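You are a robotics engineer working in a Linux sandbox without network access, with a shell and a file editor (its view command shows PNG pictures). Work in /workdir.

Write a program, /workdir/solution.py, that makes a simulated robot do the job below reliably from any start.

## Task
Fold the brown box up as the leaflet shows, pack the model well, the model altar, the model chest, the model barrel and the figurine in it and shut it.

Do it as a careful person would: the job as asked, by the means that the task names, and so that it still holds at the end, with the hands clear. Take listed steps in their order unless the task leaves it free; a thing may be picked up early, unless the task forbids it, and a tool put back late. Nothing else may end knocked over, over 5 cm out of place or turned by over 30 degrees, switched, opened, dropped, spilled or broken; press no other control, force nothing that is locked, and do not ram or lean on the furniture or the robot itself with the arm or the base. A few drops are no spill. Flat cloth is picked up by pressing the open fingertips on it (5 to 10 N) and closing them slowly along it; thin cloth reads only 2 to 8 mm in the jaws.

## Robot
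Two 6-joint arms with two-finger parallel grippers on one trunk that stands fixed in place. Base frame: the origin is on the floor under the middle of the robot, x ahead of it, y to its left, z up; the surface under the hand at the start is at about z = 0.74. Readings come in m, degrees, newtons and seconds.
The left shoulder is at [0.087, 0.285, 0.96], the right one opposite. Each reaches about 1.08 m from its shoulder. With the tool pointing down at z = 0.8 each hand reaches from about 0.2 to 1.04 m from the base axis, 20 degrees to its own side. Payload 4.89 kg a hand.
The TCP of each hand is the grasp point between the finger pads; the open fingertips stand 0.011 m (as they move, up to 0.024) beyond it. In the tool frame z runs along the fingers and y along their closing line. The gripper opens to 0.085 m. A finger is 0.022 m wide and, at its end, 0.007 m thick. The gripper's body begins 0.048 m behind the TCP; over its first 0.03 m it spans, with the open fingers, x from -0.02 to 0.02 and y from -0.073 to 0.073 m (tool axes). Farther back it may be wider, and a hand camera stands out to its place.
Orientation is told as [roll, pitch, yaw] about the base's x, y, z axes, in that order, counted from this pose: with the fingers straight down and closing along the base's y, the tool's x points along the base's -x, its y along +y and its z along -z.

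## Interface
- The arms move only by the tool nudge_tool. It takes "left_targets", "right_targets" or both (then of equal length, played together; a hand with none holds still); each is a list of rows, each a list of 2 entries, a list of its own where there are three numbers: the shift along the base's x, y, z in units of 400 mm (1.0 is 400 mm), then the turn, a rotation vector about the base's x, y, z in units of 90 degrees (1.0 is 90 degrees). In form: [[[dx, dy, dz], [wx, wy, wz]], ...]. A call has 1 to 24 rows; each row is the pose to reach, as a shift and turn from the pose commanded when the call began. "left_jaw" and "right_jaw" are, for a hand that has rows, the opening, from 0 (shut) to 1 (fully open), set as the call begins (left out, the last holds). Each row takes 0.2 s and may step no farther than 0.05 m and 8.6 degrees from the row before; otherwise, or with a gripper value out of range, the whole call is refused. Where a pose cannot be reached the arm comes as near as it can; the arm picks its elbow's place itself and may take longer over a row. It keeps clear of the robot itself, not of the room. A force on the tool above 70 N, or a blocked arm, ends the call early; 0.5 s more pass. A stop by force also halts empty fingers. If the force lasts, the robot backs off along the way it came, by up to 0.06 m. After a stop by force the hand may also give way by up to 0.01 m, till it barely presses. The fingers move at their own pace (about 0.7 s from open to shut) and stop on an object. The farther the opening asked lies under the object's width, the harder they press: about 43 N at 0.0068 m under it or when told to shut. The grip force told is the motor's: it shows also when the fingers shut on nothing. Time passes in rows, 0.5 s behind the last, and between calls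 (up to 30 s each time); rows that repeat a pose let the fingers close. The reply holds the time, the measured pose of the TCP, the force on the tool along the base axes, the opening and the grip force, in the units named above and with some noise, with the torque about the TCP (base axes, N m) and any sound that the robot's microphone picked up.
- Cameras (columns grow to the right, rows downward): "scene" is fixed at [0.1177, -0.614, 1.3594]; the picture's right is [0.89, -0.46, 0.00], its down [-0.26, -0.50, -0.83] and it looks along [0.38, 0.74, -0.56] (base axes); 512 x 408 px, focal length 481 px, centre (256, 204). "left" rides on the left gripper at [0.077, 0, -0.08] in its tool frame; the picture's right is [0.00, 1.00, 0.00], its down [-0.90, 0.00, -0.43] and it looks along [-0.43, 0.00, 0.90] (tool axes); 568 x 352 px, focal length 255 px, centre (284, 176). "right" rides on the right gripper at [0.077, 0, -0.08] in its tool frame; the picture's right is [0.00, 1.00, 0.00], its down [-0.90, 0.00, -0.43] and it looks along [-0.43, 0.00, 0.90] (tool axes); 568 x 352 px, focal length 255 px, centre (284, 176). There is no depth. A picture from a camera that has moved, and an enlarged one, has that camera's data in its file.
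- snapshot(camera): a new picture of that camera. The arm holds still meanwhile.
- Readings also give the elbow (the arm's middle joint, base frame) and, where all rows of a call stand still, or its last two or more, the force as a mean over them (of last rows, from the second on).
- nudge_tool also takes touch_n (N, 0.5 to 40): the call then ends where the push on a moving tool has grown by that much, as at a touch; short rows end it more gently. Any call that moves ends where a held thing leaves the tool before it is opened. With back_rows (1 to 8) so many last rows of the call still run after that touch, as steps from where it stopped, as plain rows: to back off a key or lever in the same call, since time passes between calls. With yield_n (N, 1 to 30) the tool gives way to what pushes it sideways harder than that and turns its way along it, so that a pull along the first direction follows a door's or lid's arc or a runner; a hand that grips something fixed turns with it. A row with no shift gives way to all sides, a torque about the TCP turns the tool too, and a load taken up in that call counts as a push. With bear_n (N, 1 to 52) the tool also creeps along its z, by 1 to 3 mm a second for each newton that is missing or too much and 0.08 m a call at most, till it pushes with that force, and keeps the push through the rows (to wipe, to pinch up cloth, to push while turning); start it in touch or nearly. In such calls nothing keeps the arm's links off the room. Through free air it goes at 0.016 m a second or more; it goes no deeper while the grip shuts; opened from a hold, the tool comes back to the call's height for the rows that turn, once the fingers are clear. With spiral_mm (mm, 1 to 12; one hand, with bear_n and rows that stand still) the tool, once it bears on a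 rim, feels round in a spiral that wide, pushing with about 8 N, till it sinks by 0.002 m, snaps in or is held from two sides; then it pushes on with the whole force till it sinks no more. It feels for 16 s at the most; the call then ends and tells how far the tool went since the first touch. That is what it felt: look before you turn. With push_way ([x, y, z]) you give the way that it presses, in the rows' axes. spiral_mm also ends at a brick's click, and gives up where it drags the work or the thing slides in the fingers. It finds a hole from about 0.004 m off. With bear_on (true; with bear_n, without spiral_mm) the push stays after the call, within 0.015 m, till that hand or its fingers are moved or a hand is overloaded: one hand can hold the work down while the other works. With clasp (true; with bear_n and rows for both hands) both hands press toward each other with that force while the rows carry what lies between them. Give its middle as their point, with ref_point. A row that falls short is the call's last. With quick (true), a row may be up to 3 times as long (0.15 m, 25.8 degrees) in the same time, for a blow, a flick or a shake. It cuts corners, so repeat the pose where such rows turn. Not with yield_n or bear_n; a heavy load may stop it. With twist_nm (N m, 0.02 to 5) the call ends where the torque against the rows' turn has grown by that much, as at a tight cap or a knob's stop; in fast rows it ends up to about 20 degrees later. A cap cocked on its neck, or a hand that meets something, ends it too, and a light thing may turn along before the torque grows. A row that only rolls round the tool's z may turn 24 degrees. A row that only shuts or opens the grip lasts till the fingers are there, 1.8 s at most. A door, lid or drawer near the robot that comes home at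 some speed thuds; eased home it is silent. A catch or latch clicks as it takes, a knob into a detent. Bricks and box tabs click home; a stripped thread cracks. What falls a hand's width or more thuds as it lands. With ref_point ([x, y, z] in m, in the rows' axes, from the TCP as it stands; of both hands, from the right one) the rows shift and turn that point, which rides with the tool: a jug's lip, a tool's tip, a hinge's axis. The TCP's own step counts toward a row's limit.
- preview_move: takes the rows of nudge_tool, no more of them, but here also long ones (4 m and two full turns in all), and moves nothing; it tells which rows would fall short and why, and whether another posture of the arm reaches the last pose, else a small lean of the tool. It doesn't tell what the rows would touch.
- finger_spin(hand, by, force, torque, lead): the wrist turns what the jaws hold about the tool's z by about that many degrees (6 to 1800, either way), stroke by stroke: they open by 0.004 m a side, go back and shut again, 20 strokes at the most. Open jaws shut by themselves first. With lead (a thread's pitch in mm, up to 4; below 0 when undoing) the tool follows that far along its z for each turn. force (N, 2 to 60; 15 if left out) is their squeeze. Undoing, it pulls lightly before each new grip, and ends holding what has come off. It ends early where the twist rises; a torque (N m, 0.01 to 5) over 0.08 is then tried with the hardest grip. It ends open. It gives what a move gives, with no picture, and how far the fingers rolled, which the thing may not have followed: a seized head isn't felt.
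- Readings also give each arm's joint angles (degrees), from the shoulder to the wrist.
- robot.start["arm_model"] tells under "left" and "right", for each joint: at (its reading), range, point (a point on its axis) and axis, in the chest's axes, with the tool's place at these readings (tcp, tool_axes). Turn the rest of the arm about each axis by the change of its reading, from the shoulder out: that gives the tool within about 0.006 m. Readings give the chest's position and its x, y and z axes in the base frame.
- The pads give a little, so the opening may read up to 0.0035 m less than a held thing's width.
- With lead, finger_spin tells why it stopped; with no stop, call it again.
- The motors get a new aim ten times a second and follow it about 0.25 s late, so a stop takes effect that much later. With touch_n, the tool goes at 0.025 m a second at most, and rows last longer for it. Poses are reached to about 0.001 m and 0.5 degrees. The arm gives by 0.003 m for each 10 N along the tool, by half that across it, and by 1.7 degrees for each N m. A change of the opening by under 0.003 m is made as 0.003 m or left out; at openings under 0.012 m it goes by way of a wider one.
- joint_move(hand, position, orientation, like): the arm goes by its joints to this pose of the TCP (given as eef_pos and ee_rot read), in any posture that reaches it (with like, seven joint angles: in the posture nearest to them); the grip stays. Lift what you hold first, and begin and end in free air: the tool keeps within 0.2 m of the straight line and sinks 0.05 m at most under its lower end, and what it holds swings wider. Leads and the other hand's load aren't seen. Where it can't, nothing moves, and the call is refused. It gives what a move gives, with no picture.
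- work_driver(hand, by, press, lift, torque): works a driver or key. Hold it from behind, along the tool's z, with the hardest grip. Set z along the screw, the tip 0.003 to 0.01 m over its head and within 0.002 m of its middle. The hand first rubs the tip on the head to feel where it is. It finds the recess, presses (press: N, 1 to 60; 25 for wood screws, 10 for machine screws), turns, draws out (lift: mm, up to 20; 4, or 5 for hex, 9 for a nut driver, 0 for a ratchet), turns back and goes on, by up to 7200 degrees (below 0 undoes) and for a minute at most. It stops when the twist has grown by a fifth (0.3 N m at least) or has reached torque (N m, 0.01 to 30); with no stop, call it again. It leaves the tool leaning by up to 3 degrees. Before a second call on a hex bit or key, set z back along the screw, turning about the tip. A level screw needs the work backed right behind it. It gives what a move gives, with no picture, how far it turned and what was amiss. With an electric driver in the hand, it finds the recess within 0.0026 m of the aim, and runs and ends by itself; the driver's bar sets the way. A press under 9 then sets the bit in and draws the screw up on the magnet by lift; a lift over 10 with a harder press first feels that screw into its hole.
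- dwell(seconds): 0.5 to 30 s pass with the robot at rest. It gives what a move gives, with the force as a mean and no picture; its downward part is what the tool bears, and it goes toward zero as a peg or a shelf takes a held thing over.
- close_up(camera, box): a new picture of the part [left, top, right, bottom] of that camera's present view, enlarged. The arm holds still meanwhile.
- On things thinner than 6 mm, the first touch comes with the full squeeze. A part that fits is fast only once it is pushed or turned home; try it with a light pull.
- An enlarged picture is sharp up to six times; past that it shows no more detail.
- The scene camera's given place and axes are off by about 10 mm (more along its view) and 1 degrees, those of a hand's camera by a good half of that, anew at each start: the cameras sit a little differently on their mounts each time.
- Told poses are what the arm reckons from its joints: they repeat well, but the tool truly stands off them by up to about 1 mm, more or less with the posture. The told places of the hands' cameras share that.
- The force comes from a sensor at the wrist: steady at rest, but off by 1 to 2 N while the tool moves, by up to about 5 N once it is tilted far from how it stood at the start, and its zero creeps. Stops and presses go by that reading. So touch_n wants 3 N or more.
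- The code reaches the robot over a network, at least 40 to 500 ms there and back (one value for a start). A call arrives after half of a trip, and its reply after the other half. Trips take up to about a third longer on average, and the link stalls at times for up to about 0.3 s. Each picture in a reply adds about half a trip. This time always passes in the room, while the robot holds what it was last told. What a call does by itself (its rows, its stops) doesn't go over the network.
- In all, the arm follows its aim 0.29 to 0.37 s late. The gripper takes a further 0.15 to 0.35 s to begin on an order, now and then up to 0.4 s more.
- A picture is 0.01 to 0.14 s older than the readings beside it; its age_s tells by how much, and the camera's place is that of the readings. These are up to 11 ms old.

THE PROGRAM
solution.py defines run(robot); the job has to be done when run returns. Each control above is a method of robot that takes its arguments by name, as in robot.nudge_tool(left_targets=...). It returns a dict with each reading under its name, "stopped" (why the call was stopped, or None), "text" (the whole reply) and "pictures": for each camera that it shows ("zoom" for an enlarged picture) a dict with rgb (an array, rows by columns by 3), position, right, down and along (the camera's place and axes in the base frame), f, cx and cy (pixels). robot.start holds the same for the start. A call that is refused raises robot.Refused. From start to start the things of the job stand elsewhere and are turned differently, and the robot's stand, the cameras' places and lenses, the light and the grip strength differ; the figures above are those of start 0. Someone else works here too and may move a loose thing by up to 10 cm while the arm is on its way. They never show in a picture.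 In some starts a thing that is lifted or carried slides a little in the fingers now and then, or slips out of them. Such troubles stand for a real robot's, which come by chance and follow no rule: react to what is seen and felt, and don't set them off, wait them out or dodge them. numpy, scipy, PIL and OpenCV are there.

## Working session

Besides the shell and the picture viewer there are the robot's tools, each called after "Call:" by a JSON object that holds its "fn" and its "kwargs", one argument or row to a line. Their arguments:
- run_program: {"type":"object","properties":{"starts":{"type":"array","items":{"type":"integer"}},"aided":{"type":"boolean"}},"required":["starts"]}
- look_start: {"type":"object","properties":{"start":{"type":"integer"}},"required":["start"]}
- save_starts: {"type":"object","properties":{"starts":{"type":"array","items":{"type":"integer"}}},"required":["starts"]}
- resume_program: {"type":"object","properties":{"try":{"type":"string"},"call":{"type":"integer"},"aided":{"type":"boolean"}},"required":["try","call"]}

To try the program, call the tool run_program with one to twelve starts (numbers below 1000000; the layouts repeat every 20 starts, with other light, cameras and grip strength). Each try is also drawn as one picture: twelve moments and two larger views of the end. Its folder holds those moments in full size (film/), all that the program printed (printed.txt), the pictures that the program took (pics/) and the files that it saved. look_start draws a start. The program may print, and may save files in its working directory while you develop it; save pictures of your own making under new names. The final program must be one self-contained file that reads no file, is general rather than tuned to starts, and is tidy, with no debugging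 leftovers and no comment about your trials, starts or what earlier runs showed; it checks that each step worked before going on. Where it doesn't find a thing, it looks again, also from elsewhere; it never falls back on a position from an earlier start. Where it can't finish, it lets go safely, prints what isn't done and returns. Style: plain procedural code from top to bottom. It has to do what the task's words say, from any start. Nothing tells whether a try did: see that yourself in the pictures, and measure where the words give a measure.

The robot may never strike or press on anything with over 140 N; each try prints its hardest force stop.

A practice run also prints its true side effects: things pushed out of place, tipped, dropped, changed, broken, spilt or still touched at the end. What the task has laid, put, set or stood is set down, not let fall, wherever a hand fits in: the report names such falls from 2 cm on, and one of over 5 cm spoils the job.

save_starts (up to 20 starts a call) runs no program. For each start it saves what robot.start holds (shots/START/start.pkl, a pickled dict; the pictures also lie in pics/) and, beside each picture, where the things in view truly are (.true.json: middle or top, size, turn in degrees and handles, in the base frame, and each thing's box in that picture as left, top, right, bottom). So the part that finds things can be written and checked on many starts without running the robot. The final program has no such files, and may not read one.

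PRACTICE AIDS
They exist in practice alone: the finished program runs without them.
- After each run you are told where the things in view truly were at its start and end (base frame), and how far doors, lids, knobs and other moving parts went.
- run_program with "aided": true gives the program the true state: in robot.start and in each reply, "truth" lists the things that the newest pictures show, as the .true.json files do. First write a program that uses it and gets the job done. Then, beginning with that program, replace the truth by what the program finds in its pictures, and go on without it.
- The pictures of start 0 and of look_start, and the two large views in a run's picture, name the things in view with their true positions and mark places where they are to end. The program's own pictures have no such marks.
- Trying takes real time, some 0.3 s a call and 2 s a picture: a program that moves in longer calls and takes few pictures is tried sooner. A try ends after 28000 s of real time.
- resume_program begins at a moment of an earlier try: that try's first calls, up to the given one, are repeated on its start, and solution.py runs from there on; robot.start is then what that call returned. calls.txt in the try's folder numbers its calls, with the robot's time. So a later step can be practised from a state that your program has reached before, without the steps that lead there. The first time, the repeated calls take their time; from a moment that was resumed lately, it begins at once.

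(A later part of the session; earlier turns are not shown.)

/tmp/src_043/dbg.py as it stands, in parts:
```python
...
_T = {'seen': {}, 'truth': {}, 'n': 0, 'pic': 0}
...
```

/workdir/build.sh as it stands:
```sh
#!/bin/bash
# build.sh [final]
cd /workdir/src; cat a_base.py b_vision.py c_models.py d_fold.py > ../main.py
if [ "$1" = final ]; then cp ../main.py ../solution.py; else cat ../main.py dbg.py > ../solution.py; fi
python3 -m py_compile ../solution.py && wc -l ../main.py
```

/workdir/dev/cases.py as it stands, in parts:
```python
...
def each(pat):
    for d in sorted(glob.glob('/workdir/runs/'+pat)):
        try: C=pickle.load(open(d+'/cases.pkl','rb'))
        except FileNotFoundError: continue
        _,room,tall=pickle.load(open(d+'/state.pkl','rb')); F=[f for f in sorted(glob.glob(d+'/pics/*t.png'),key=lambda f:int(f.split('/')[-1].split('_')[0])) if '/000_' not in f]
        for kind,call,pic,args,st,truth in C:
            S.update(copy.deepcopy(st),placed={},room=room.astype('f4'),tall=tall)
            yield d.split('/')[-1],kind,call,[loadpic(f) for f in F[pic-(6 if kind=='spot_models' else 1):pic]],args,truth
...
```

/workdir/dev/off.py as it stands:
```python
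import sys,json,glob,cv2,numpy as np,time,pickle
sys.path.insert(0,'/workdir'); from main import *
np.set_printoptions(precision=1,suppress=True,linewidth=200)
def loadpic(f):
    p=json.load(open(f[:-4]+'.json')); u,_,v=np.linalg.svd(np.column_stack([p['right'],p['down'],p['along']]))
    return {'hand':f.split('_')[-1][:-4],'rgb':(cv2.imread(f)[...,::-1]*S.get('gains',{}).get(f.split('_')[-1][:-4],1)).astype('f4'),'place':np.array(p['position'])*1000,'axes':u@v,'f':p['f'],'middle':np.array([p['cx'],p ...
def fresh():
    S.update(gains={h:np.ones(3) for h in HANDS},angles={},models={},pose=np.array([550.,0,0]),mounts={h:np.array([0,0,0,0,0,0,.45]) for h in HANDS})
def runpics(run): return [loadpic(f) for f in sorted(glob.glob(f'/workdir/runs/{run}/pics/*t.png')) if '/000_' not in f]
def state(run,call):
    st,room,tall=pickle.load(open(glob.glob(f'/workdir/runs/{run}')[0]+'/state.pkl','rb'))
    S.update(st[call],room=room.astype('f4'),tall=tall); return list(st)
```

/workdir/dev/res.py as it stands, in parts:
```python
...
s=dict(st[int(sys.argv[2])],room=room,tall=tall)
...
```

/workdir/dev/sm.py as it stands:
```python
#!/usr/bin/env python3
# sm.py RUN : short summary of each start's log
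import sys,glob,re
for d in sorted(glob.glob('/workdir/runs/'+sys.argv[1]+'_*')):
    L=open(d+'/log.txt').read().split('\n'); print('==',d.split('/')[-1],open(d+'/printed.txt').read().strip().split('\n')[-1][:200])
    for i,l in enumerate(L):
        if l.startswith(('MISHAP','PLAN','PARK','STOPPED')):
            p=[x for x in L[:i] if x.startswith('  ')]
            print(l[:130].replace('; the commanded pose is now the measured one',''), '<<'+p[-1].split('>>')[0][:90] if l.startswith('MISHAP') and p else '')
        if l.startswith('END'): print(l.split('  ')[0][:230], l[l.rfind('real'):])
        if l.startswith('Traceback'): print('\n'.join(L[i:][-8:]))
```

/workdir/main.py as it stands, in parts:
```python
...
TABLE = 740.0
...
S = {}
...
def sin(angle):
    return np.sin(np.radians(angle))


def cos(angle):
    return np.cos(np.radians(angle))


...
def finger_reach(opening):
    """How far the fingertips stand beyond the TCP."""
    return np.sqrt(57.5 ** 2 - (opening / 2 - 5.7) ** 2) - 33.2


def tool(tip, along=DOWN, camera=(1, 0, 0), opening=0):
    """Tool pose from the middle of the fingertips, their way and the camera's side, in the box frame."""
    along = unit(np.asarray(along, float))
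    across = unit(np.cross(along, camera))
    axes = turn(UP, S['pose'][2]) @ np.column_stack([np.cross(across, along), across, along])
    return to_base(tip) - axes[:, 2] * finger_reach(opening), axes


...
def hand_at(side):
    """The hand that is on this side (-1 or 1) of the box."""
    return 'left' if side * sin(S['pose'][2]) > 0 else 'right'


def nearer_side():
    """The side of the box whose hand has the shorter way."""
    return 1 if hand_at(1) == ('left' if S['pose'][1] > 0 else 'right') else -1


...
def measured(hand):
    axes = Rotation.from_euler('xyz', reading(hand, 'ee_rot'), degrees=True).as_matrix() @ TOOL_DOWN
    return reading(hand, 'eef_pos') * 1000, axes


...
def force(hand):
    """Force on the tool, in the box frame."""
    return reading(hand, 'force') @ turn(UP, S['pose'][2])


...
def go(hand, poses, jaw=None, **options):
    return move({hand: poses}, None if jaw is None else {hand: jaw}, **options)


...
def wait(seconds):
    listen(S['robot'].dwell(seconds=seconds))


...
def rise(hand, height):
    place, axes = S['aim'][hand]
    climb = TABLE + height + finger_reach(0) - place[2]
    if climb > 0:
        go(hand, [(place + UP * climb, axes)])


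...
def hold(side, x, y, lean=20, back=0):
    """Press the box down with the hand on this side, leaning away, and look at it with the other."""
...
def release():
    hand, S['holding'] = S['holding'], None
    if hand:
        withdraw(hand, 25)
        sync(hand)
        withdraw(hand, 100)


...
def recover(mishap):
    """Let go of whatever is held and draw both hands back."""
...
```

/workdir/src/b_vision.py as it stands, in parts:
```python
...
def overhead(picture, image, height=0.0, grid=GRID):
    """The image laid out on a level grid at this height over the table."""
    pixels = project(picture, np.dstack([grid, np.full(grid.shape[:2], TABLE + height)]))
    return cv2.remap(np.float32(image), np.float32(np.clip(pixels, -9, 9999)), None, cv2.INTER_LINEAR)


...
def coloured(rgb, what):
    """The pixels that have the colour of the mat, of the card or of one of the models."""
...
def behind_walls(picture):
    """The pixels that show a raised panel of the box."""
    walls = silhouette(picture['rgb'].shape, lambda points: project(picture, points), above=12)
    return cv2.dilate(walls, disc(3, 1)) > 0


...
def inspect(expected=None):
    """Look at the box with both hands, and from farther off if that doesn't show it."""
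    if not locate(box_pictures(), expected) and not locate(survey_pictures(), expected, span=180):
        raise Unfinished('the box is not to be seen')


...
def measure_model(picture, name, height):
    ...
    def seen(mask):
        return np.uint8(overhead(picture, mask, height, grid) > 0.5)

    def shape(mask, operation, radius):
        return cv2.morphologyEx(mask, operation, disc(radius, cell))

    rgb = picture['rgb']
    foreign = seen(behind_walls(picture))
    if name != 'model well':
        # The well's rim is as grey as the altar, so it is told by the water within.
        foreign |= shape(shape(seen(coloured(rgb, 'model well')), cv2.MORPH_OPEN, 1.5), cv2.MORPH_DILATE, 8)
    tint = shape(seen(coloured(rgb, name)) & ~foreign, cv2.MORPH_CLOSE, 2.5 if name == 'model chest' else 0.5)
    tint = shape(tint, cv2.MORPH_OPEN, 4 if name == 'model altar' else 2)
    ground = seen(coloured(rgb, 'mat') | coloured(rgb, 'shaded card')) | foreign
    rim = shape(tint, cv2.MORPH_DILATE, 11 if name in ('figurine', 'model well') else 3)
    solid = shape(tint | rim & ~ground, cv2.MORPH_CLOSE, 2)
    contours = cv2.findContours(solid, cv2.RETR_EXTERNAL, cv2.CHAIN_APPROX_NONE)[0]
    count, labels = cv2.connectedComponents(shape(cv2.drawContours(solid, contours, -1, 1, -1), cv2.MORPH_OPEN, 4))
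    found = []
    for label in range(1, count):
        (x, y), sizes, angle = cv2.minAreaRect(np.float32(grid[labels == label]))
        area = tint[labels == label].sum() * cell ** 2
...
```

Call:
{"fn": "run_program", "kwargs": {
  "starts": [15,16,17,4,13],
  "aided": true
}}

```text
start 15: the program ran to its end; ended at 1430 s after 646 calls; force stops 0; side effects: none; picture: runs/045_start15/film.png
truly, at the start (base frame, m): brown box middle [0.607, -0.003, 0.741], turned -113.0 degrees; model well middle [0.632, -0.248, 0.749], turned -12.0 degrees; brown box inside top [0.608, -0.004, 0.742], turned -113.0 degrees; model altar middle [0.768, 0.135, 0.75], turned 102.0 degrees; model chest middle [0.494, -0.245, 0.751], turned 53.0 degrees; model barrel middle [0.63, 0.175, 0.752], turned 55.0 degrees; figurine middle [0.694, 0.178, 0.753], turned 172.0 degrees; crypt wall tile middle [0.565, -0.335, 0.771], turned -87.0 degrees; crypt corner tile middle [0.65, -0.335, 0.777], turned -86.0 degrees; model plank door middle [0.565, -0.425, 0.769], turned -90.0 degrees; brown box left side middle [0.645, 0.09, 0.741], turned to -0.0 degrees (shut 90.0, open 0.0); crypt corner tile middle [0.735, -0.335, 0.777], turned -84.0 degrees; brown box left front ear middle [0.565, 0.123, 0.741], turned to -0.0 degrees (shut 90.0, open 0.0); door holder middle [0.565, -0.425, 0.751], turned -90.0 degrees; brown box left back ear middle [0.723, 0.057, 0.741], turned to 0.0 degrees (shut 90.0, open 0.0); brown box right back ear middle [0.646, -0.128, 0.741], turned to 0.0 degrees (shut 90.0, open 0.0)
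truly, at the end (base frame, m): brown box inside top [0.536, -0.009, 0.742], turned 0.0 degrees; brown box wall top middle [0.536, -0.068, 0.79], turned to 87.1 degrees (shut 90.0, open 0.0); brown box lid middle [0.536, -0.004, 0.788], turned to 93.9 degrees (shut 90.0, open 0.0); brown box lid flap middle [0.536, -0.061, 0.767], turned to 85.9 degrees (shut 90.0, open 0.0); brown box inner wall middle [0.536, -0.065, 0.766], turned to 92.1 degrees (shut 90.0, open 0.0); brown box front wall middle [0.535, -0.071, 0.766], turned to 89.4 degrees (shut 90.0, open 0.0); brown box left lid wing middle [0.463, -0.006, 0.77], turned to 87.9 degrees (shut 90.0, open 0.0); brown box left side middle [0.459, -0.01, 0.766], turned to 89.8 degrees (shut 90.0, open 0.0); brown box right side middle [0.612, -0.01, 0.766], turned to 89.4 degrees (shut 90.0, open 0.0); brown box back wall middle [0.536, 0.052, 0.766], turned to 87.5 degrees (shut 90.0, open 0.0); crypt wall tile middle [0.565, -0.335, 0.771], turned -87.0 degrees; crypt corner tile middle [0.65, -0.335, 0.777], turned -86.0 degrees; crypt corner tile middle [0.735, -0.335, 0.777], turned -84.0 degrees
truly, parts that move: brown box left side turns from 90 (shut) to 0 (open) degrees: -0 at the start, -0 to 145.5 on the way, 89.8 at the end; brown box left front ear turns from 90 (shut) to 0 (open) degrees: -0 at the start, -22.8 to 147.7 on the way, 89.6 at the end; brown box left back ear turns from 90 (shut) to 0 (open) degrees: 0 at the start, -22.8 to 147.8 on the way, 89.4 at the end; brown box right back ear turns from 90 (shut) to 0 (open) degrees: 0 at the start, -13.4 to 148.6 on the way, 89.4 at the end; brown box right front ear turns from 90 (shut) to 0 (open) degrees: -0 at the start, -13.4 to 146.7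 on the way, 89.6 at the end; brown box inner wall turns from 90 (shut) to 0 (open) degrees: -0 at the start, -0 to 126 on the way, 92.1 at the end; brown box wall top turns from 90 (shut) to 0 (open) degrees: -0 at the start, -0 to 89.5 on the way, 87.1 at the end; brown box right side turns from 90 (shut) to 0 (open) degrees: -0 at the start, -0 to 142.3 on the way, 89.4 at the end
Trying again: the edge slips off the fingertips
Trying again: the edge slips off the fingertips
The box is folded, packed and shut.

start 16: the program ran to its end; ended at 1119 s after 486 calls; force stops 0; side effects: none; picture: runs/045_start16/film.png
truly, at the start (base frame, m): brown box middle [0.508, -0.077, 0.741], turned -102.0 degrees; model well middle [0.38, -0.223, 0.749], turned 74.0 degrees; brown box inside top [0.51, -0.077, 0.742], turned -102.0 degrees; model altar middle [0.519, 0.095, 0.75], turned -34.0 degrees; model chest middle [0.449, -0.242, 0.751], turned 43.0 degrees; model barrel middle [0.44, 0.099, 0.752], turned 127.0 degrees; figurine middle [0.368, 0.093, 0.753], turned -156.0 degrees; crypt corner tile middle [0.635, -0.385, 0.777], turned -84.0 degrees; crypt corner tile middle [0.55, -0.385, 0.777], turned -86.0 degrees; crypt wall tile middle [0.635, -0.475, 0.771], turned -95.0 degrees; model tomb middle [0.55, -0.475, 0.749], turned -82.0 degrees; crypt wall tile middle [0.465, -0.385, 0.771], turned -87.0 degrees; model plank door middle [0.465, -0.475, 0.769], turned -90.0 degrees; art brush middle [0.913, -0.363, 0.866], turned -152.0 degrees; door holder middle [0.465, -0.475, 0.751], turned -90.0 degrees; art brush middle [0.912, -0.345, 0.866], turned 159.0 degrees
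truly, at the end (base frame, m): brown box wall top middle [0.484, -0.13, 0.79], turned to 87.4 degrees (shut 90.0, open 0.0); brown box lid middle [0.484, -0.066, 0.788], turned to 94.5 degrees (shut 90.0, open 0.0); brown box inner wall middle [0.484, -0.127, 0.766], turned to 91.8 degrees (shut 90.0, open 0.0); brown box front wall middle [0.484, -0.133, 0.766], turned to 89.4 degrees (shut 90.0, open 0.0); brown box lid flap middle [0.484, -0.123, 0.766], turned to 85.3 degrees (shut 90.0, open 0.0); brown box left lid wing middle [0.411, -0.068, 0.77], turned to 87.8 degrees (shut 90.0, open 0.0); brown box right side middle [0.561, -0.072, 0.766], turned to 89.5 degrees (shut 90.0, open 0.0); brown box left side middle [0.408, -0.072, 0.766], turned to 89.6 degrees (shut 90.0, open 0.0); brown box back wall middle [0.484, -0.01, 0.766], turned to 87.6 degrees (shut 90.0, open 0.0); crypt corner tile middle [0.55, -0.385, 0.777], turned -86.0 degrees; crypt wall tile middle [0.465, -0.385, 0.771], turned -87.0 degrees; model plank door middle [0.465, -0.475, 0.769], turned -90.0 degrees; door holder middle [0.465, -0.475, 0.751], turned -90.0 degrees; model tomb middle [0.55, -0.475, 0.749], turned -82.0 degrees; box leaflet middle [0.882, -0.065, 0.873], turned -90.0 degrees; crypt wall tile middle [0.635, -0.475, 0.771], turned -95.0 degrees
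truly, parts that move: brown box right front ear turns from 90 (shut) to 0 (open) degrees: -0 at the start, -19.1 to 148 on the way, 89.6 at the end; brown box right side turns from 90 (shut) to 0 (open) degrees: -0 at the start, -0 to 144.2 on the way, 89.5 at the end; brown box front wall turns from 90 (shut) to 0 (open) degrees: -0 at the start, -0.2 to 90.6 on the way, 89.4 at the end; brown box wall top turns from 90 (shut) to 0 (open) degrees: -0 at the start, -0.3 to 89.7 on the way, 87.4 at the end; brown box inner wall turns from 90 (shut) to 0 (open) degrees: -0 at the start, -0 to 126.5 on the way, 91.8 at the end; brown box left front ear turns from 90 (shut) to 0 (open) degrees: -0 at the start, -18 to 148.1 on the way, 89.6 at the end; brown box right back ear turns from 90 (shut) to 0 (open) degrees: 0 at the start, -19.1 to 147.4 on the way, 89.4 at the end; brown box left side turns from 90 (shut) to 0 (open) degrees: -0 at the start, -0 to 143.8 on the way, 89.6 at the end
The box is folded, packed and shut.

start 17: the program ran to its end; ended at 1052 s after 487 calls; force stops 0; side effects: none; picture: runs/045_start17/film.png
truly, at the start (base frame, m): brown box middle [0.527, 0.038, 0.741], turned -101.0 degrees; model well middle [0.613, -0.151, 0.749], turned -42.0 degrees; brown box inside top [0.528, 0.038, 0.742], turned -101.0 degrees; model altar middle [0.442, 0.309, 0.75], turned -3.0 degrees; model chest middle [0.477, -0.158, 0.751], turned 64.0 degrees; model barrel middle [0.642, 0.289, 0.752], turned 79.0 degrees; figurine middle [0.748, 0.255, 0.753], turned 106.0 degrees; crypt wall tile middle [0.515, -0.235, 0.771], turned -87.0 degrees; crypt corner tile middle [0.6, -0.235, 0.777], turned -86.0 degrees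; model plank door middle [0.515, -0.325, 0.769], turned -90.0 degrees; crypt corner tile middle [0.685, -0.235, 0.777], turned -84.0 degrees; door holder middle [0.515, -0.325, 0.751], turned -90.0 degrees; brown box right back ear middle [0.591, -0.076, 0.741], turned to 0.0 degrees (shut 90.0, open 0.0); brown box right side middle [0.508, -0.061, 0.741], turned to -0.0 degrees (shut 90.0, open 0.0); model tomb middle [0.6, -0.325, 0.749], turned -82.0 degrees; brown box right front ear middle [0.423, -0.044, 0.741], turned to -0.0 degrees (shut 90.0, open 0.0)
truly, at the end (base frame, m): brown box wall top middle [0.538, -0.027, 0.79], turned to 82.7 degrees (shut 90.0, open 0.0); brown box lid middle [0.537, 0.038, 0.788], turned to 94.0 degrees (shut 90.0, open 0.0); brown box inner wall middle [0.538, -0.023, 0.767], turned to 96.4 degrees (shut 90.0, open 0.0); brown box lid flap middle [0.538, -0.019, 0.767], turned to 85.8 degrees (shut 90.0, open 0.0); brown box front wall middle [0.538, -0.029, 0.766], turned to 89.5 degrees (shut 90.0, open 0.0); brown box left lid wing middle [0.465, 0.035, 0.77], turned to 89.1 degrees (shut 90.0, open 0.0); brown box left side middle [0.461, 0.031, 0.766], turned to 89.5 degrees (shut 90.0, open 0.0); brown box right side middle [0.614, 0.032, 0.766], turned to 89.5 degrees (shut 90.0, open 0.0); brown box back wall middle [0.537, 0.093, 0.766], turned to 87.5 degrees (shut 90.0, open 0.0); crypt wall tile middle [0.515, -0.235, 0.771], turned -87.0 degrees; crypt corner tile middle [0.685, -0.235, 0.777], turned -84.0 degrees; door holder middle [0.515, -0.325, 0.751], turned -90.0 degrees; box leaflet middle [0.927, 0.104, 0.873], turned -90.0 degrees; model brazier middle [0.435, -0.406, 0.754], turned 90.0 degrees
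truly, parts that move: brown box right back ear turns from 90 (shut) to 0 (open) degrees: 0 at the start, -16.5 to 149.3 on the way, 89.5 at the end; brown box right side turns from 90 (shut) to 0 (open) degrees: -0 at the start, -0 to 143.3 on the way, 89.5 at the end; brown box right front ear turns from 90 (shut) to 0 (open) degrees: -0 at the start, -16.6 to 147.8 on the way, 89.6 at the end; brown box left front ear turns from 90 (shut) to 0 (open) degrees: -0 at the start, -14.9 to 148.6 on the way, 89.6 at the end; brown box inner wall turns from 90 (shut) to 0 (open) degrees: -0 at the start, -0 to 127.5 on the way, 96.4 at the end; brown box wall top turns from 90 (shut) to 0 (open) degrees: -0 at the start, -0.3 to 84.7 on the way, 82.7 at the end; brown box front wall turns from 90 (shut) to 0 (open) degrees: -0 at the start, -0.2 to 90.7 on the way, 89.5 at the end; brown box left side turns from 90 (shut) to 0 (open) degrees: -0 at the start, -0 to 143.1 on the way, 89.5 at the end
The box is folded, packed and shut.

start 4: the program ran to its end; ended at 1292 s after 595 calls; force stops 0; side effects: none; picture: runs/045_start4/film.png
truly, at the start (base frame, m): brown box middle [0.536, -0.048, 0.741], turned -96.0 degrees; model well middle [0.466, -0.22, 0.749], turned 74.0 degrees; brown box inside top [0.538, -0.048, 0.742], turned -96.0 degrees; model altar middle [0.702, 0.112, 0.75], turned -170.0 degrees; model chest middle [0.698, -0.25, 0.751], turned -126.0 degrees; model barrel middle [0.76, 0.11, 0.752], turned 173.0 degrees; figurine middle [0.67, 0.176, 0.753], turned -166.0 degrees; brown box left side middle [0.547, 0.052, 0.741], turned to -0.0 degrees (shut 90.0, open 0.0); brown box left back ear middle [0.631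, 0.043, 0.741], turned to 0.0 degrees (shut 90.0, open 0.0); brown box left front ear middle [0.46, 0.061, 0.741], turned to -0.0 degrees (shut 90.0, open 0.0); crypt wall tile middle [0.565, -0.385, 0.771], turned -87.0 degrees; crypt corner tile middle [0.65, -0.385, 0.777], turned -86.0 degrees; brown box right back ear middle [0.61, -0.157, 0.741], turned to 0.0 degrees (shut 90.0, open 0.0); brown box left lid wing middle [0.713, 0.024, 0.741], turned to 0.0 degrees (shut 90.0, open 0.0); brown box right side middle [0.526, -0.148, 0.741], turned to -0.0 degrees (shut 90.0, open 0.0); brown box right lid wing middle [0.695, -0.155, 0.741], turned to 0.0 degrees (shut 90.0, open 0.0)
truly, at the end (base frame, m): brown box wall top middle [0.54, -0.12, 0.79], turned to 89.2 degrees (shut 90.0, open 0.0); brown box lid middle [0.54, -0.056, 0.788], turned to 94.6 degrees (shut 90.0, open 0.0); brown box front wall middle [0.54, -0.123, 0.766], turned to 89.4 degrees (shut 90.0, open 0.0); brown box inner wall middle [0.54, -0.117, 0.766], turned to 90.0 degrees (shut 90.0, open 0.0); brown box lid flap middle [0.54, -0.113, 0.765], turned to 85.1 degrees (shut 90.0, open 0.0); brown box left lid wing middle [0.467, -0.058, 0.77], turned to 87.9 degrees (shut 90.0, open 0.0); brown box left side middle [0.463, -0.062, 0.766], turned to 89.7 degrees (shut 90.0, open 0.0); brown box right side middle [0.616, -0.062, 0.766], turned to 89.6 degrees (shut 90.0, open 0.0); brown box back wall middle [0.54, 0.0, 0.766], turned to 87.6 degrees (shut 90.0, open 0.0); crypt wall tile middle [0.565, -0.385, 0.771], turned -87.0 degrees; crypt corner tile middle [0.65, -0.385, 0.777], turned -86.0 degrees; crypt corner tile middle [0.735, -0.385, 0.777], turned -84.0 degrees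; model plank door middle [0.565, -0.475, 0.769], turned -90.0 degrees; door holder middle [0.565, -0.475, 0.751], turned -90.0 degrees; model tomb middle [0.65, -0.475, 0.749], turned -82.0 degrees
truly, parts that move: brown box left side turns from 90 (shut) to 0 (open) degrees: -0 at the start, -0 to 145.2 on the way, 89.7 at the end; brown box left back ear turns from 90 (shut) to 0 (open) degrees: 0 at the start, -22 to 148 on the way, 89.4 at the end; brown box left front ear turns from 90 (shut) to 0 (open) degrees: -0 at the start, -22 to 147.2 on the way, 89.6 at the end; brown box right back ear turns from 90 (shut) to 0 (open) degrees: 0 at the start, -17.2 to 148.4 on the way, 89.5 at the end; brown box left lid wing turns from 90 (shut) to 0 (open) degrees: 0 at the start, 0 to 151.7 on the way, 87.9 at the end; brown box right side turns from 90 (shut) to 0 (open) degrees: -0 at the start, -0 to 143.5 on the way, 89.6 at the end; brown box right lid wing turns from 90 (shut) to 0 (open) degrees: 0 at the start, 0 to 151.2 on the way, 89.5 at the end; brown box right front ear turns from 90 (shut) to 0 (open) degrees: -0 at the start, -17.2 to 147.8 on the way, 89.6 at the end
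Trying again: stopped in row 13 (left hand): the held thing left the tool; the commanded pose is now the measured one
Trying again: the model altar is no longer under the fingers
Trying again: the model altar is no longer under the fingers
The box is folded, packed and shut.

start 13: the program ran to its end; ended at 1224 s after 580 calls; force stops 0; side effects: none; picture: runs/045_start13/film.png
truly, at the start (base frame, m): brown box middle [0.511, 0.152, 0.741], turned -71.0 degrees; model well middle [0.351, -0.032, 0.749], turned -153.0 degrees; brown box inside top [0.512, 0.152, 0.742], turned -71.0 degrees; model altar middle [0.336, 0.327, 0.75], turned -100.0 degrees; model chest middle [0.36, -0.107, 0.751], turned 177.0 degrees; model barrel middle [0.429, 0.302, 0.752], turned -136.0 degrees; figurine middle [0.337, 0.229, 0.753], turned -127.0 degrees; brown box right side middle [0.543, 0.057, 0.741], turned to -0.0 degrees (shut 90.0, open 0.0); small caddy drawer middle [0.54, 0.665, 0.761], turned -86.0 degrees; brown box right front ear middle [0.461, 0.029, 0.741], turned to -0.0 degrees (shut 90.0, open 0.0); brown box right back ear middle [0.623, 0.085, 0.741], turned to 0.0 degrees (shut 90.0, open 0.0); crypt corner tile middle [0.55, -0.235, 0.777], turned -86.0 degrees; crypt corner tile middle [0.635, -0.235, 0.777], turned -84.0 degrees; brown box front wall middle [0.43, 0.124, 0.741], turned to -0.0 degrees (shut 90.0, open 0.0); brown box right lid wing middle [0.699, 0.122, 0.741], turned to 0.0 degrees (shut 90.0, open 0.0); crypt wall tile middle [0.465, -0.235, 0.771], turned -87.0 degrees
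truly, at the end (base frame, m): brown box wall top middle [0.484, 0.006, 0.79], turned to 85.8 degrees (shut 90.0, open 0.0); brown box lid middle [0.484, 0.07, 0.788], turned to 92.8 degrees (shut 90.0, open 0.0); brown box lid flap middle [0.484, 0.013, 0.767], turned to 87.2 degrees (shut 90.0, open 0.0); brown box inner wall middle [0.484, 0.01, 0.766], turned to 93.4 degrees (shut 90.0, open 0.0); brown box front wall middle [0.484, 0.004, 0.766], turned to 89.4 degrees (shut 90.0, open 0.0); brown box right side middle [0.561, 0.065, 0.766], turned to 89.3 degrees (shut 90.0, open 0.0); brown box left side middle [0.408, 0.064, 0.766], turned to 89.6 degrees (shut 90.0, open 0.0); brown box back wall middle [0.484, 0.126, 0.766], turned to 88.7 degrees (shut 90.0, open 0.0); crypt wall tile middle [0.465, -0.235, 0.771], turned -87.0 degrees; crypt corner tile middle [0.55, -0.235, 0.777], turned -86.0 degrees; crypt corner tile middle [0.635, -0.235, 0.777], turned -84.0 degrees; model plank door middle [0.465, -0.325, 0.769], turned -90.0 degrees; door holder middle [0.465, -0.325, 0.751], turned -90.0 degrees; model tomb middle [0.55, -0.325, 0.749], turned -82.0 degrees; crypt wall tile middle [0.635, -0.325, 0.771], turned -95.0 degrees; box leaflet middle [0.881, 0.096, 0.873], turned -89.0 degrees
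truly, parts that move: brown box right side turns from 90 (shut) to 0 (open) degrees: -0 at the start, -0 to 143.5 on the way, 89.3 at the end; brown box right front ear turns from 90 (shut) to 0 (open) degrees: -0 at the start, -17.2 to 147.8 on the way, 89.6 at the end; brown box right back ear turns from 90 (shut) to 0 (open) degrees: 0 at the start, -17.1 to 147.7 on the way, 89.5 at the end; brown box front wall turns from 90 (shut) to 0 (open) degrees: -0 at the start, -0.2 to 90.7 on the way, 89.4 at the end; brown box right lid wing turns from 90 (shut) to 0 (open) degrees: 0 at the start, 0 to 149.3 on the way, 87.8 at the end; brown box left front ear turns from 90 (shut) to 0 (open) degrees: -0 at the start, -14.2 to 148.5 on the way, 89.6 at the end; brown box wall top turns from 90 (shut) to 0 (open) degrees: -0 at the start, -0.1 to 87.7 on the way, 85.8 at the end; brown box inner wall turns from 90 (shut) to 0 (open) degrees: -0 at the start, -0 to 125.9 on the way, 93.4 at the end
The box is folded, packed and shut.
```

```bash
cd /workdir && python3 dev/sm.py 045 | grep -E '^(==|MISHAP|PARK)'; echo; grep -n 'pry_up' runs/045_start15/log.txt | cut -c1-120 | awk -F'[ <]+' '{print $4"<"$5}' | uniq -c; for d in runs/04[2-5]_*; do echo -n "$(basename $d):$(grep -c 'approach<pry_up' $d/log.txt)/$(grep -c 'raise_front<' $d/log.txt)/$(grep -c 'crease_[a-z_]*<fold' $d/log.txt)/$(grep -c 'press_ridge<' $d/log.txt) "; done; echo; grep -E '^(MEASURE|MISHAP).*(altar|left the)' runs/045_start4/log.txt | sed -e 's/array//g' | cut -c1-170
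```

```text
== 045_start13 The box is folded, packed and shut.
PARK model well [410. -62.] 
== 045_start15 The box is folded, packed and shut.
MISHAP 419 the edge slips off the fingertips <<  419 t928 pry_up<bend_panel r(20.2 273.9 22.8) F(1 -0 0) o0.0
MISHAP 449 the edge slips off the fingertips <<  449 t992 pry_up<bend_panel r(19.9 273.8 23.3) F(1 -0 -0) o0.0
== 045_start16 The box is folded, packed and shut.
== 045_start17 The box is folded, packed and shut.
== 045_start4 The box is folded, packed and shut.
MISHAP 431 stopped in row 13 (left hand): the held thing left the tool <<  431 t959 carry<put_in_box l(-98.4 12.4 69.7) F(-0 0 -0) o0.0 
MISHAP 455 the model altar is no longer under the fingers <<  454 t997 feel_way<pick_up l(-166.5 -9.0 61.8) F(0 1 -1) o45.2
MISHAP 478 the model altar is no longer under the fingers <<  477 t1035 feel_way<pick_up l(-168.9 -9.1 62.2) F(0 1 -1) o45.2

      1 approach<pry_up
      4 pry_up<bend_panel
      1 approach<pry_up
      4 pry_up<bend_panel
      1 approach<pry_up
      4 pry_up<raise_front
      1 approach<pry_up
      4 pry_up<bend_panel
      1 approach<pry_up
      4 pry_up<bend_panel
      1 approach<pry_up
      4 pry_up<bend_panel
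      1 approach<pry_up
      4 pry_up<bend_panel
      1 approach<pry_up
      4 pry_up<bend_panel
      1 approach<pry_up
      4 pry_up<bend_panel
      1 approach<pry_up
      4 pry_up<bend_panel
      1 approach<pry_up
      4 pry_up<bend_panel
      1 approach<pry_up
      4 pry_up<bend_panel
042_start0:7/4/7/2 042_start18:10/4/7/2 042_start3:9/4/7/8 042_start5:8/4/7/5 042_start8:8/4/7/4 043_start1:6/4/7/10 043_start12:6/4/7/18 043_start19:6/4/7/8 043_start2:6/4/7/3 043_start6:6/4/7/3 043_start7:6/4/7/4 044_start10:6/4/7/35 044_start11:6/4/7/3 044_start14:6/4/7/13 044_start15:6/4/7/13 044_start9:6/4/7/8 045_start13:7/4/8/13 045_start15:12/4/7/18 045_start16:6/4/7/3 045_start17:6/4/7/4 045_start4:6/4/7/8 
MEASURE 423 pic 84 model altar [701.9 111.6  10.1  23.   38. ] [(([702., 112., 750.]), -170.0, 0)]
MEASURE 426 pic 85 model altar [705.3 112.5  10.7  26.3  44.3] [(([702., 112., 750.]), -170.0, 0)]
MISHAP 431 stopped in row 13 (left hand): the held thing left the tool; the commanded pose is now the measured one
MEASURE 452 pic 94 model altar [530.4 109.    8.1  23.   38. ] [(([531., 110., 751.]), -171.0, 81)]
MEASURE 455 pic 95 model altar [542.1 115.3   0.   23.   38. ] [(([531., 110., 751.]), -171.0, 81)]
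MISHAP 455 the model altar is no longer under the fingers
MEASURE 475 pic 104 model altar [530.6 109.2   9.5  23.   38. ] [(([531., 110., 751.]), -171.0, 81)]
MEASURE 478 pic 105 model altar None [(([531., 110., 751.]), -171.0, 81)]
MISHAP 478 the model altar is no longer under the fingers
MEASURE 498 pic 114 model altar [530.8 109.1  10.   23.   38. ] [(([531., 110., 751.]), -171.0, 81)]
MEASURE 501 pic 115 model altar [533.2 113.8   3.2  23.   38. ] [(([531., 110., 751.]), -171.0, 81)]
MEASURE 514 pic 116 model altar [563.4 -27.1 180.   23.   38. ] [(([564., -26., 753.]), -180.0, 81)]
```

```bash
cd /workdir && sed -n '/^  39[0-9] /,/^  480 /p' runs/045_start15/log.txt | grep -E 'pry_up|LOCATE|bend_panel' | grep -v 'feel_way\|approach' | sed -e 's/LOCATE\(.*\)pose \(\[[^]]*\]\).*llw/LOC\1\2 llw/' -e 's/<bend_panel//' | cut -c1-130 | sed -n '8,60p'
cat > /tmp/v.py <<'EOF'
import sys; sys.path.insert(0,'/workdir/dev'); from cases import *
rows=[]
for d,kind,call,P,args,truth in each('045_start4'):
    if kind=='measure_model' and call in (452,455,478,501):
        p=P[0]; grid=S['models'][args[0]][:2]+.5*(np.stack(np.indices((201,201)),-1)-100); rgb=p['rgb']; h=args[1]
        im=overhead(p,rgb,h,grid); seen=lambda m: np.uint8(overhead(p,m,h,grid)>.5)
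        m=np.dstack([seen(coloured(rgb,'model altar'))*255,seen(coloured(rgb,'mat'))*120,seen(behind_walls(p))*255])
        rows.append(np.vstack([np.uint8(np.clip(im,0,255)),m]))
cv2.imwrite('/tmp/a.png',np.hstack(rows)[...,::-1])
EOF
python3 /tmp/v.py
```

```text
  407 t897 pry_up r(20.5 273.7 22.4) F(1 -1 0) o0.0
  410 t907 pry_up r(19.7 265.4 1.7) F(1 4 8) o0.0
  411 t909 pry_up r(19.5 255.5 18.9) F(1 0 -0) o0.0
  412 t912 pry_up r(19.7 245.0 29.3) F(1 1 0) o0.0
  413 t913 pry_up r(18.9 272.6 23.7) F(1 -1 0) o0.0
  416 t922 pry_up r(20.3 264.2 1.7) F(1 5 9) o0.0
  417 t925 pry_up r(20.4 255.4 17.0) F(1 -0 0) o0.0
  418 t926 pry_up r(19.9 245.5 27.4) F(1 0 0) o0.0
  419 t928 pry_up r(20.2 273.9 22.8) F(1 -0 0) o0.0
LOC 426 pic 73 2 True [457, 457] [538.6 -11.1 -90. ] llw:91/90 lf:1 true [539. -11.] -90.0
LOC 431 pic 75 1 True [436] [538.1 -10.9 -90. ] llw:91/90 true [540. -11.] -90.0
  434 t958 pry_up r(20.8 269.2 -0.3) F(0 12 5) o0.0
  435 t960 pry_up r(20.7 257.9 19.0) F(1 0 -0) o0.0
  436 t962 pry_up r(20.6 246.9 29.2) F(1 0 -0) o0.0
  437 t963 pry_up r(20.4 274.0 23.0) F(1 -0 0) o0.0
  440 t972 pry_up r(19.5 265.0 1.5) F(1 5 8) o0.0
  441 t974 pry_up r(19.6 256.1 18.8) F(1 0 -1) o0.0
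  442 t976 pry_up r(19.2 245.6 28.6) F(1 1 -1) o0.0
  443 t978 pry_up r(19.5 273.0 22.8) F(0 0 0) o0.0
  446 t987 pry_up r(19.9 265.2 1.7) F(1 5 8) o0.0
  447 t989 pry_up r(19.3 256.0 17.5) F(1 0 -1) o0.0
  448 t991 pry_up r(20.1 245.9 27.4) F(1 0 -1) o0.0
  449 t992 pry_up r(19.9 273.8 23.3) F(1 -0 -0) o0.0
LOC 456 pic 76 2 True [461, 453] [537.  -11.1 -89.7] llw:91/90 lf:1 true [538. -10.] -90.0
LOC 461 pic 78 1 True [433] [536.7 -11.1 -89.7] llw:91/90 true [538. -10.] -90.0
  464 t1022 pry_up r(20.4 268.9 -0.2) F(0 11 5) o0.0
  465 t1025 pry_up r(20.8 261.8 21.4) F(2 8 2) o0.0 lf:33
  466 t1026 pry_up r(21.1 250.1 33.4) F(1 8 6) o0.0 lf:57
  467 t1028 pry_up r(20.3 273.9 22.6) F(1 0 0) o0.0 lf:25
  468 t1029 bend_panel<fold_panel r(19.6 274.2 2.6) F(1 0 -0) o0.0
  469 t1034 bend_panel<fold_panel r(19.8 225.6 30.4) F(1 1 0) o0.0 lf:105
  470 t1042 bend_panel<fold_panel l(-22.2 141.2 5.5) F(-4 -6 26) o0.0 r(19.9 225.3 30.3) F(1 1 0) o0.0
  471 t1044 bend_panel<fold_panel r(20.4 252.2 109.6) F(1 0 -1) o0.0 lf:62
LOC 476 pic 79 2 True [457, 450] [534.6 -10.4 -89.7] llw:91/90 lf:62 true [535. -10.] -90.0
```

View /tmp/a.png

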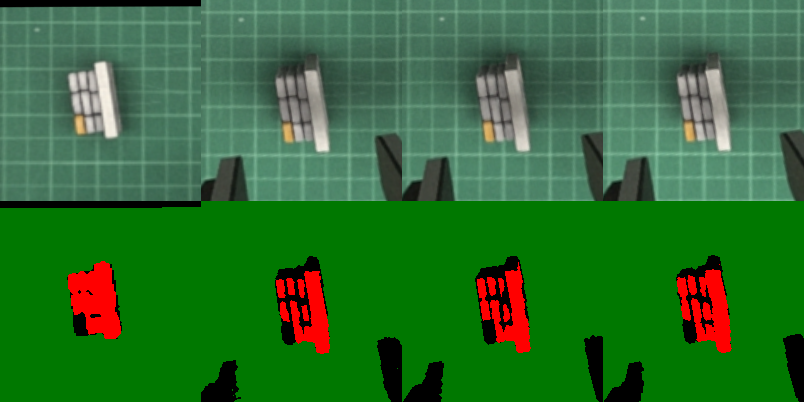

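```bash
cd /workdir && cat > dev/pry.py <<'EOF'
import sys,glob,re
for d in sorted(glob.glob('/workdir/runs/'+sys.argv[1]+'_*')):
    L=[l for l in open(d+'/log.txt').read().split('\n') if re.match(r'  \d+ t\d+ pry_up',l)]
    out=[]
    for i in range(0,len(L)-3,4):
        g=[list(map(float,re.search(r'[lr]\(([^)]*)\) F\(([^)]*)\)',l).expand(r'\1 \2').split())) for l in L[i:i+4]]
        x,y,z,fx,fy,fz=g[0]
        k='F' if y>240 else 'W' if y>150 else 'I' if y<-140 else 'S'
        f=abs(fy) if k in 'FI' else abs(fx); j=4 if k in 'FI' else 3
        ok=max(abs(g[1][j]),abs(g[2][j]))>2.5
        out.append('%s%s z%.1f %d/%d>%d'%(k,'' if ok else '!!',z,f,fz,abs(g[1][j])))
    print(d.split('/')[-1][:3]+'_'+d.split('start')[-1],' | '.join(out))
EOF
python3 dev/pry.py '04[3-5]'
```

```text
043_1 S z0.1 15/12>14 | S z-0.2 11/5>11 | I z-0.4 8/4>9 | W z-0.1 14/8>14 | W z0.1 11/8>12 | F z-0.3 12/8>10
043_12 S z-1.0 17/8>16 | S z-0.2 13/8>12 | I z-1.6 7/1>8 | W z-0.4 13/10>15 | W z-0.8 18/7>17 | F z-1.1 10/3>9
043_19 S z-0.1 15/12>16 | S z0.1 14/7>15 | I z-0.2 8/7>9 | W z-0.0 12/8>14 | W z-0.2 12/9>13 | F z-0.0 10/5>9
043_2 S z-0.1 15/10>14 | S z-0.4 8/6>10 | I z-0.1 9/4>8 | W z-0.3 12/9>14 | W z-0.2 15/9>14 | F z-0.0 9/7>9
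043_6 S z-0.5 13/6>13 | S z-0.0 14/7>12 | I z-0.4 8/8>8 | W z-0.0 10/8>13 | W z-0.8 14/7>11 | F z-0.0 10/4>9
043_7 S z-0.0 12/8>13 | S z0.7 16/12>15 | I z-0.1 11/8>10 | W z0.8 11/7>13 | W z-0.0 9/6>11 | F z0.2 9/2>9
044_10 S z-0.1 13/7>13 | S z-0.0 12/9>15 | I z-0.1 10/8>10 | W z-0.3 8/9>11 | W z-0.0 13/9>14 | F z-0.2 7/3>9
044_11 S z-0.6 9/8>11 | S z-0.2 15/11>14 | I z-0.4 7/7>8 | W z-0.2 11/9>13 | W z-0.6 8/6>10 | F z-0.0 6/6>8
044_14 S z-0.0 11/8>15 | S z0.1 13/8>13 | I z-0.2 9/4>9 | W z0.2 13/8>13 | W z-0.1 15/6>13 | F z-0.0 9/3>7
044_15 S z-0.1 13/6>13 | S z-0.4 13/10>13 | I z-0.2 9/7>9 | W z-0.3 13/6>14 | W z0.1 15/8>13 | F z-0.4 11/5>10
044_9 S z-0.3 14/8>17 | S z-0.2 14/10>14 | I z-0.0 11/8>9 | W z0.3 13/10>16 | W z-0.3 17/10>14 | F z-0.0 8/4>9
045_13 S z-0.1 10/8>13 | S z-0.5 14/7>14 | I z-0.3 11/7>10 | W z-0.3 15/8>13 | W z-0.1 8/8>11 | F!! z-0.0 8/5>1 | F z-0.2 9/5>10
045_15 S z-0.1 11/8>12 | S z-0.2 13/10>13 | I z-0.4 8/7>9 | W z-0.4 12/6>14 | W z-0.2 15/8>15 | F!! z-0.2 12/6>0 | F!! z1.7 4/8>0 | F!! z1.7 5/9>0 | F!! z-0.3 12/5>0 | F!! z1.5 5/8>0 | F!! z1.7 5/8>0 | F z-0.2 11/5>8
045_16 S z0.1 14/10>13 | S z-0.0 16/10>14 | I z-0.1 13/9>11 | W z-0.0 15/10>15 | W z0.2 15/10>13 | F z-0.1 5/5>7
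045_17 S z-0.2 11/7>14 | S z-0.1 10/11>13 | I z-0.2 12/7>12 | W z0.2 9/8>11 | W z-0.2 13/6>13 | F z-0.2 4/5>6
045_4 S z0.4 18/14>17 | S z0.1 13/8>14 | I z-0.2 7/7>8 | W z-0.1 12/8>14 | W z0.6 16/8>14 | F z0.2 11/3>11
```

```bash
cd /workdir && cat > /tmp/e.py <<'EOF'
import sys; sys.path.insert(0,'/workdir/dev'); from ed import *
rep("""    tint = shape(seen(coloured(rgb, name)) & ~foreign, cv2.MORPH_CLOSE, 2.5 if name == 'model chest' else 0.5)
    tint = shape(tint, cv2.MORPH_OPEN, 4 if name == 'model altar' else 2)
""","""    seam, speck = {'model chest': (2.5, 2), 'model altar': (1.5, 4)}.get(name, (0.5, 2))
    tint = shape(shape(seen(coloured(rgb, name)) & ~foreign, cv2.MORPH_CLOSE, seam), cv2.MORPH_OPEN, speck)
""")
EOF
python3 /tmp/e.py && ./build.sh && python3 dev/cases.py '04[2-5]*' | cut -c1-220 | grep -E 'altar|None'; cat dev/res.py | head -30
cat > /tmp/x.py <<'EOF'
side=nearer_side(); hand=hand_at(side)
def trial(squeeze,depth,angles,lean=0,drop=1.5):
    hold(-side,-side*22,140,10,-20)
    def at(d,h): return tool((side*20,221.6+d+7*cos(lean),h+7*abs(sin(lean))),(0,-sin(lean),-cos(lean)),(side,0,0))
    L=40.4; r=L-squeeze
    go(hand,[at(L+5,60),at(L+5,4)],0)
    go(hand,[at(L+5,1-depth)]*2+[at(r,-depth)]*2,step=1.2)
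    f=force(hand); z=measured(hand)[0][2]-TABLE-finger_reach(0)
    go(hand,[at(r*cos(a),r*sin(a)-drop) for a in angles])
    g=force(hand)[1]
    go(hand,[at(L+6,10),at(L+6,60)],step=10)
    release(); rise(hand,150)
    return '%s%d/%d>%d'%('' if g>2.5 else '!!',f[1],f[2],g)
V={'cur':(4.5,3.2,(3,7,12,18)),'sq3':(3,3.2,(3,7,12,18)),'slow':(4.5,3.2,(0,1.5,3,4.5,6,8,11,14,18)),'d2':(4.5,2,(3,7,12,18)),'in3':(4.5,3.2,(3,7,12,18),-3),'out3':(4.5,3.2,(3,7,12,18),3)}
R={k:[] for k in V}
for i in range(7):
    for k,v in V.items():
        try: R[k].append(trial(*v))
        except Mishap as m: recover(m); inspect(); R[k].append('M')
for k in R: print(k,*R[k])
EOF
python3 dev/res.py 045_start15 426 "$(cat /tmp/x.py)"
```

```text
1423 ../main.py
042_start3 485 model altar check s/539_left.png [698.5  72.1 108.4  23.   38. ] (array([702.,  51., 750.]), -71.0, 0) aim [695.8 108.5]
('model altar', False) 25 [ 4.6 21.4]
('model altar', True) 59 [1.  2.9]
# res.py RUN CALL 'code'  : build solution.py that resumes with the state saved at that call
import sys,glob,pickle,zlib,base64,os
os.system('/workdir/build.sh')
d=glob.glob('/workdir/runs/'+sys.argv[1]+'*')[0]; st,room,tall=pickle.load(open(d+'/state.pkl','rb'))
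if len(sys.argv)<3: print(list(st)); sys.exit()
s=dict(st[int(sys.argv[2])],room=room,tall=tall)
open('/workdir/solution.py','a').write('\n_RESUME=%r\n_CALL=%s\n_CODE=%r\n'%(base64.b64encode(zlib.compress(pickle.dumps(s))).decode(),sys.argv[2],sys.argv[3]))
1423 ../main.py
```

Call:
{"fn": "resume_program", "kwargs": {
  "try": "045_start15",
  "call": 426
}}

```text
start 15: the program ran to its end; ended at 1945 s after 504 calls; force stops 0; side effects: none; picture: runs/046_start15/film.png
truly, at the start (base frame, m): brown box middle [0.607, -0.003, 0.741], turned -113.0 degrees; model well middle [0.632, -0.248, 0.749], turned -12.0 degrees; brown box inside top [0.608, -0.004, 0.742], turned -113.0 degrees; model altar middle [0.768, 0.135, 0.75], turned 102.0 degrees; model chest middle [0.494, -0.245, 0.751], turned 53.0 degrees; model barrel middle [0.63, 0.175, 0.752], turned 55.0 degrees; figurine middle [0.694, 0.178, 0.753], turned 172.0 degrees; crypt wall tile middle [0.565, -0.335, 0.771], turned -87.0 degrees; crypt corner tile middle [0.65, -0.335, 0.777], turned -86.0 degrees; model plank door middle [0.565, -0.425, 0.769], turned -90.0 degrees; brown box left side middle [0.645, 0.09, 0.741], turned to -0.0 degrees (shut 90.0, open 0.0); crypt corner tile middle [0.735, -0.335, 0.777], turned -84.0 degrees; brown box left front ear middle [0.565, 0.123, 0.741], turned to -0.0 degrees (shut 90.0, open 0.0); door holder middle [0.565, -0.425, 0.751], turned -90.0 degrees; brown box left back ear middle [0.723, 0.057, 0.741], turned to 0.0 degrees (shut 90.0, open 0.0); brown box right back ear middle [0.646, -0.128, 0.741], turned to 0.0 degrees (shut 90.0, open 0.0)
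truly, at the end (base frame, m): brown box middle [0.449, 0.023, 0.741], turned -88.0 degrees; model well middle [0.632, -0.248, 0.749], turned -12.0 degrees; brown box inside top [0.451, 0.023, 0.743], turned -88.0 degrees; model altar middle [0.768, 0.135, 0.75], turned 102.0 degrees; model chest middle [0.494, -0.245, 0.751], turned 53.0 degrees; model barrel middle [0.63, 0.175, 0.752], turned 55.0 degrees; figurine middle [0.694, 0.178, 0.753], turned 172.0 degrees; brown box left back ear middle [0.507, 0.075, 0.766], turned to 86.5 degrees (shut 90.0, open 0.0); brown box back wall middle [0.534, 0.026, 0.741], turned to -0.0 degrees (shut 90.0, open 0.0); brown box left lid wing middle [0.615, 0.101, 0.759], turned to 89.2 degrees (shut 90.0, open 0.0); brown box left side middle [0.447, 0.099, 0.766], turned to 89.0 degrees (shut 90.0, open 0.0); brown box right back ear middle [0.51, -0.025, 0.766], turned to 86.8 degrees (shut 90.0, open 0.0); brown box lid middle [0.615, 0.028, 0.741], turned to 0.0 degrees (shut 90.0, open 0.0); brown box lid flap middle [0.69, 0.031, 0.745], turned to 12.1 degrees (shut 90.0, open 0.0); brown box wall top middle [0.391, 0.021, 0.79], turned to 86.5 degrees (shut 90.0, open 0.0); brown box right lid wing middle [0.62, -0.044, 0.759], turned to 88.2 degrees (shut 90.0, open 0.0)
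truly, parts that move: brown box left side turns from 90 (shut) to 0 (open) degrees: -0 at the start, -0 to 145.5 on the way, 89 at the end; brown box left front ear turns from 90 (shut) to 0 (open) degrees: -0 at the start, -22.8 to 147.7 on the way, 89.6 at the end; brown box left back ear turns from 90 (shut) to 0 (open) degrees: 0 at the start, -22.8 to 147.8 on the way, 86.5 at the end; brown box right back ear turns from 90 (shut) to 0 (open) degrees: 0 at the start, -13.4 to 148.6 on the way, 86.8 at the end; brown box right front ear turns from 90 (shut) to 0 (open) degrees: -0 at the start, -13.4 to 146.7 on the way, 89.6 at the end; brown box inner wall turns from 90 (shut) to 0 (open) degrees: -0 at the start, -0 to 126 on the way, 91.1 at the end; brown box wall top turns from 90 (shut) to 0 (open) degrees: -0 at the start, -0 to 89.5 on the way, 86.5 at the end; brown box right side turns from 90 (shut) to 0 (open) degrees: -0 at the start, -0 to 142.3 on the way, 89 at the end
cur 10/3>10 12/1>10 13/1>10 13/1>10 13/2>10 21/2>14 15/2>10
sq3 8/4>8 19/2>13 9/2>7 10/2>7 10/2>8 19/3>11 12/2>8
slow 10/2>10 11/2>9 12/1>11 14/1>10 14/2>9 20/3>12 22/3>15
d2 11/0>10 20/3>13 21/3>14 13/1>10 20/2>12 20/3>15 13/1>10
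in3 12/2>10 13/2>10 14/0>11 15/1>10 22/2>14 14/1>12 15/2>11
out3 11/0>9 21/3>13 12/2>9 22/3>13 21/3>14 21/3>13 21/3>15
```

```bash
cd /workdir && cat > /tmp/x.py <<'EOF'
side=nearer_side(); hand=hand_at(side)
def trial(squeeze,depth,angles,lean=0,drop=1.5):
    hold(-side,-side*22,140,10,-20)
    a0=_T['truth'].get('lid flap',{}).get('now',-9)
    def at(d,h): return tool((side*20,221.6+d+7*cos(lean),h+7*abs(sin(lean))),(0,-sin(lean),-cos(lean)),(side,0,0))
    L=40.4; r=L-squeeze
    go(hand,[at(L+5,60),at(L+5,4)],0)
    go(hand,[at(L+5,1-depth)]*2+[at(r,-depth)]*2,step=1.2)
    f=force(hand)
    go(hand,[at(r*cos(a),r*sin(a)-drop) for a in angles])
    g=force(hand)[1]
    go(hand,[at(L+6,6),at(L+6,14),at(L-12,14),at(L-12,1)],step=6); wait(20)
    go(hand,[at(L-12,60)],step=10)
    release(); rise(hand,150)
    return '%s(%.1f)%d/%d>%d'%('' if g>2.5 else '!!',a0,f[1],f[2],g)
V={'cur':(4.5,3.2,(3,7,9)),'sq3':(3,3.2,(3,7,9)),'slow':(4.5,3.2,(0,1.5,3,4.5,6,7.5,9)),'d2':(4.5,2,(3,7,9)),'in3':(4.5,3.2,(3,7,9),-3),'out3':(4.5,3.2,(3,7,9),3)}
R={k:[] for k in V}
for i in range(7):
    for k,v in V.items():
        try: R[k].append(trial(*v))
        except Mishap as m: recover(m); inspect(); R[k].append('M')
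for k in R: print(k,*R[k])
EOF
python3 dev/res.py 045_start15 426 "$(cat /tmp/x.py)"
```

```text
1423 ../main.py
```

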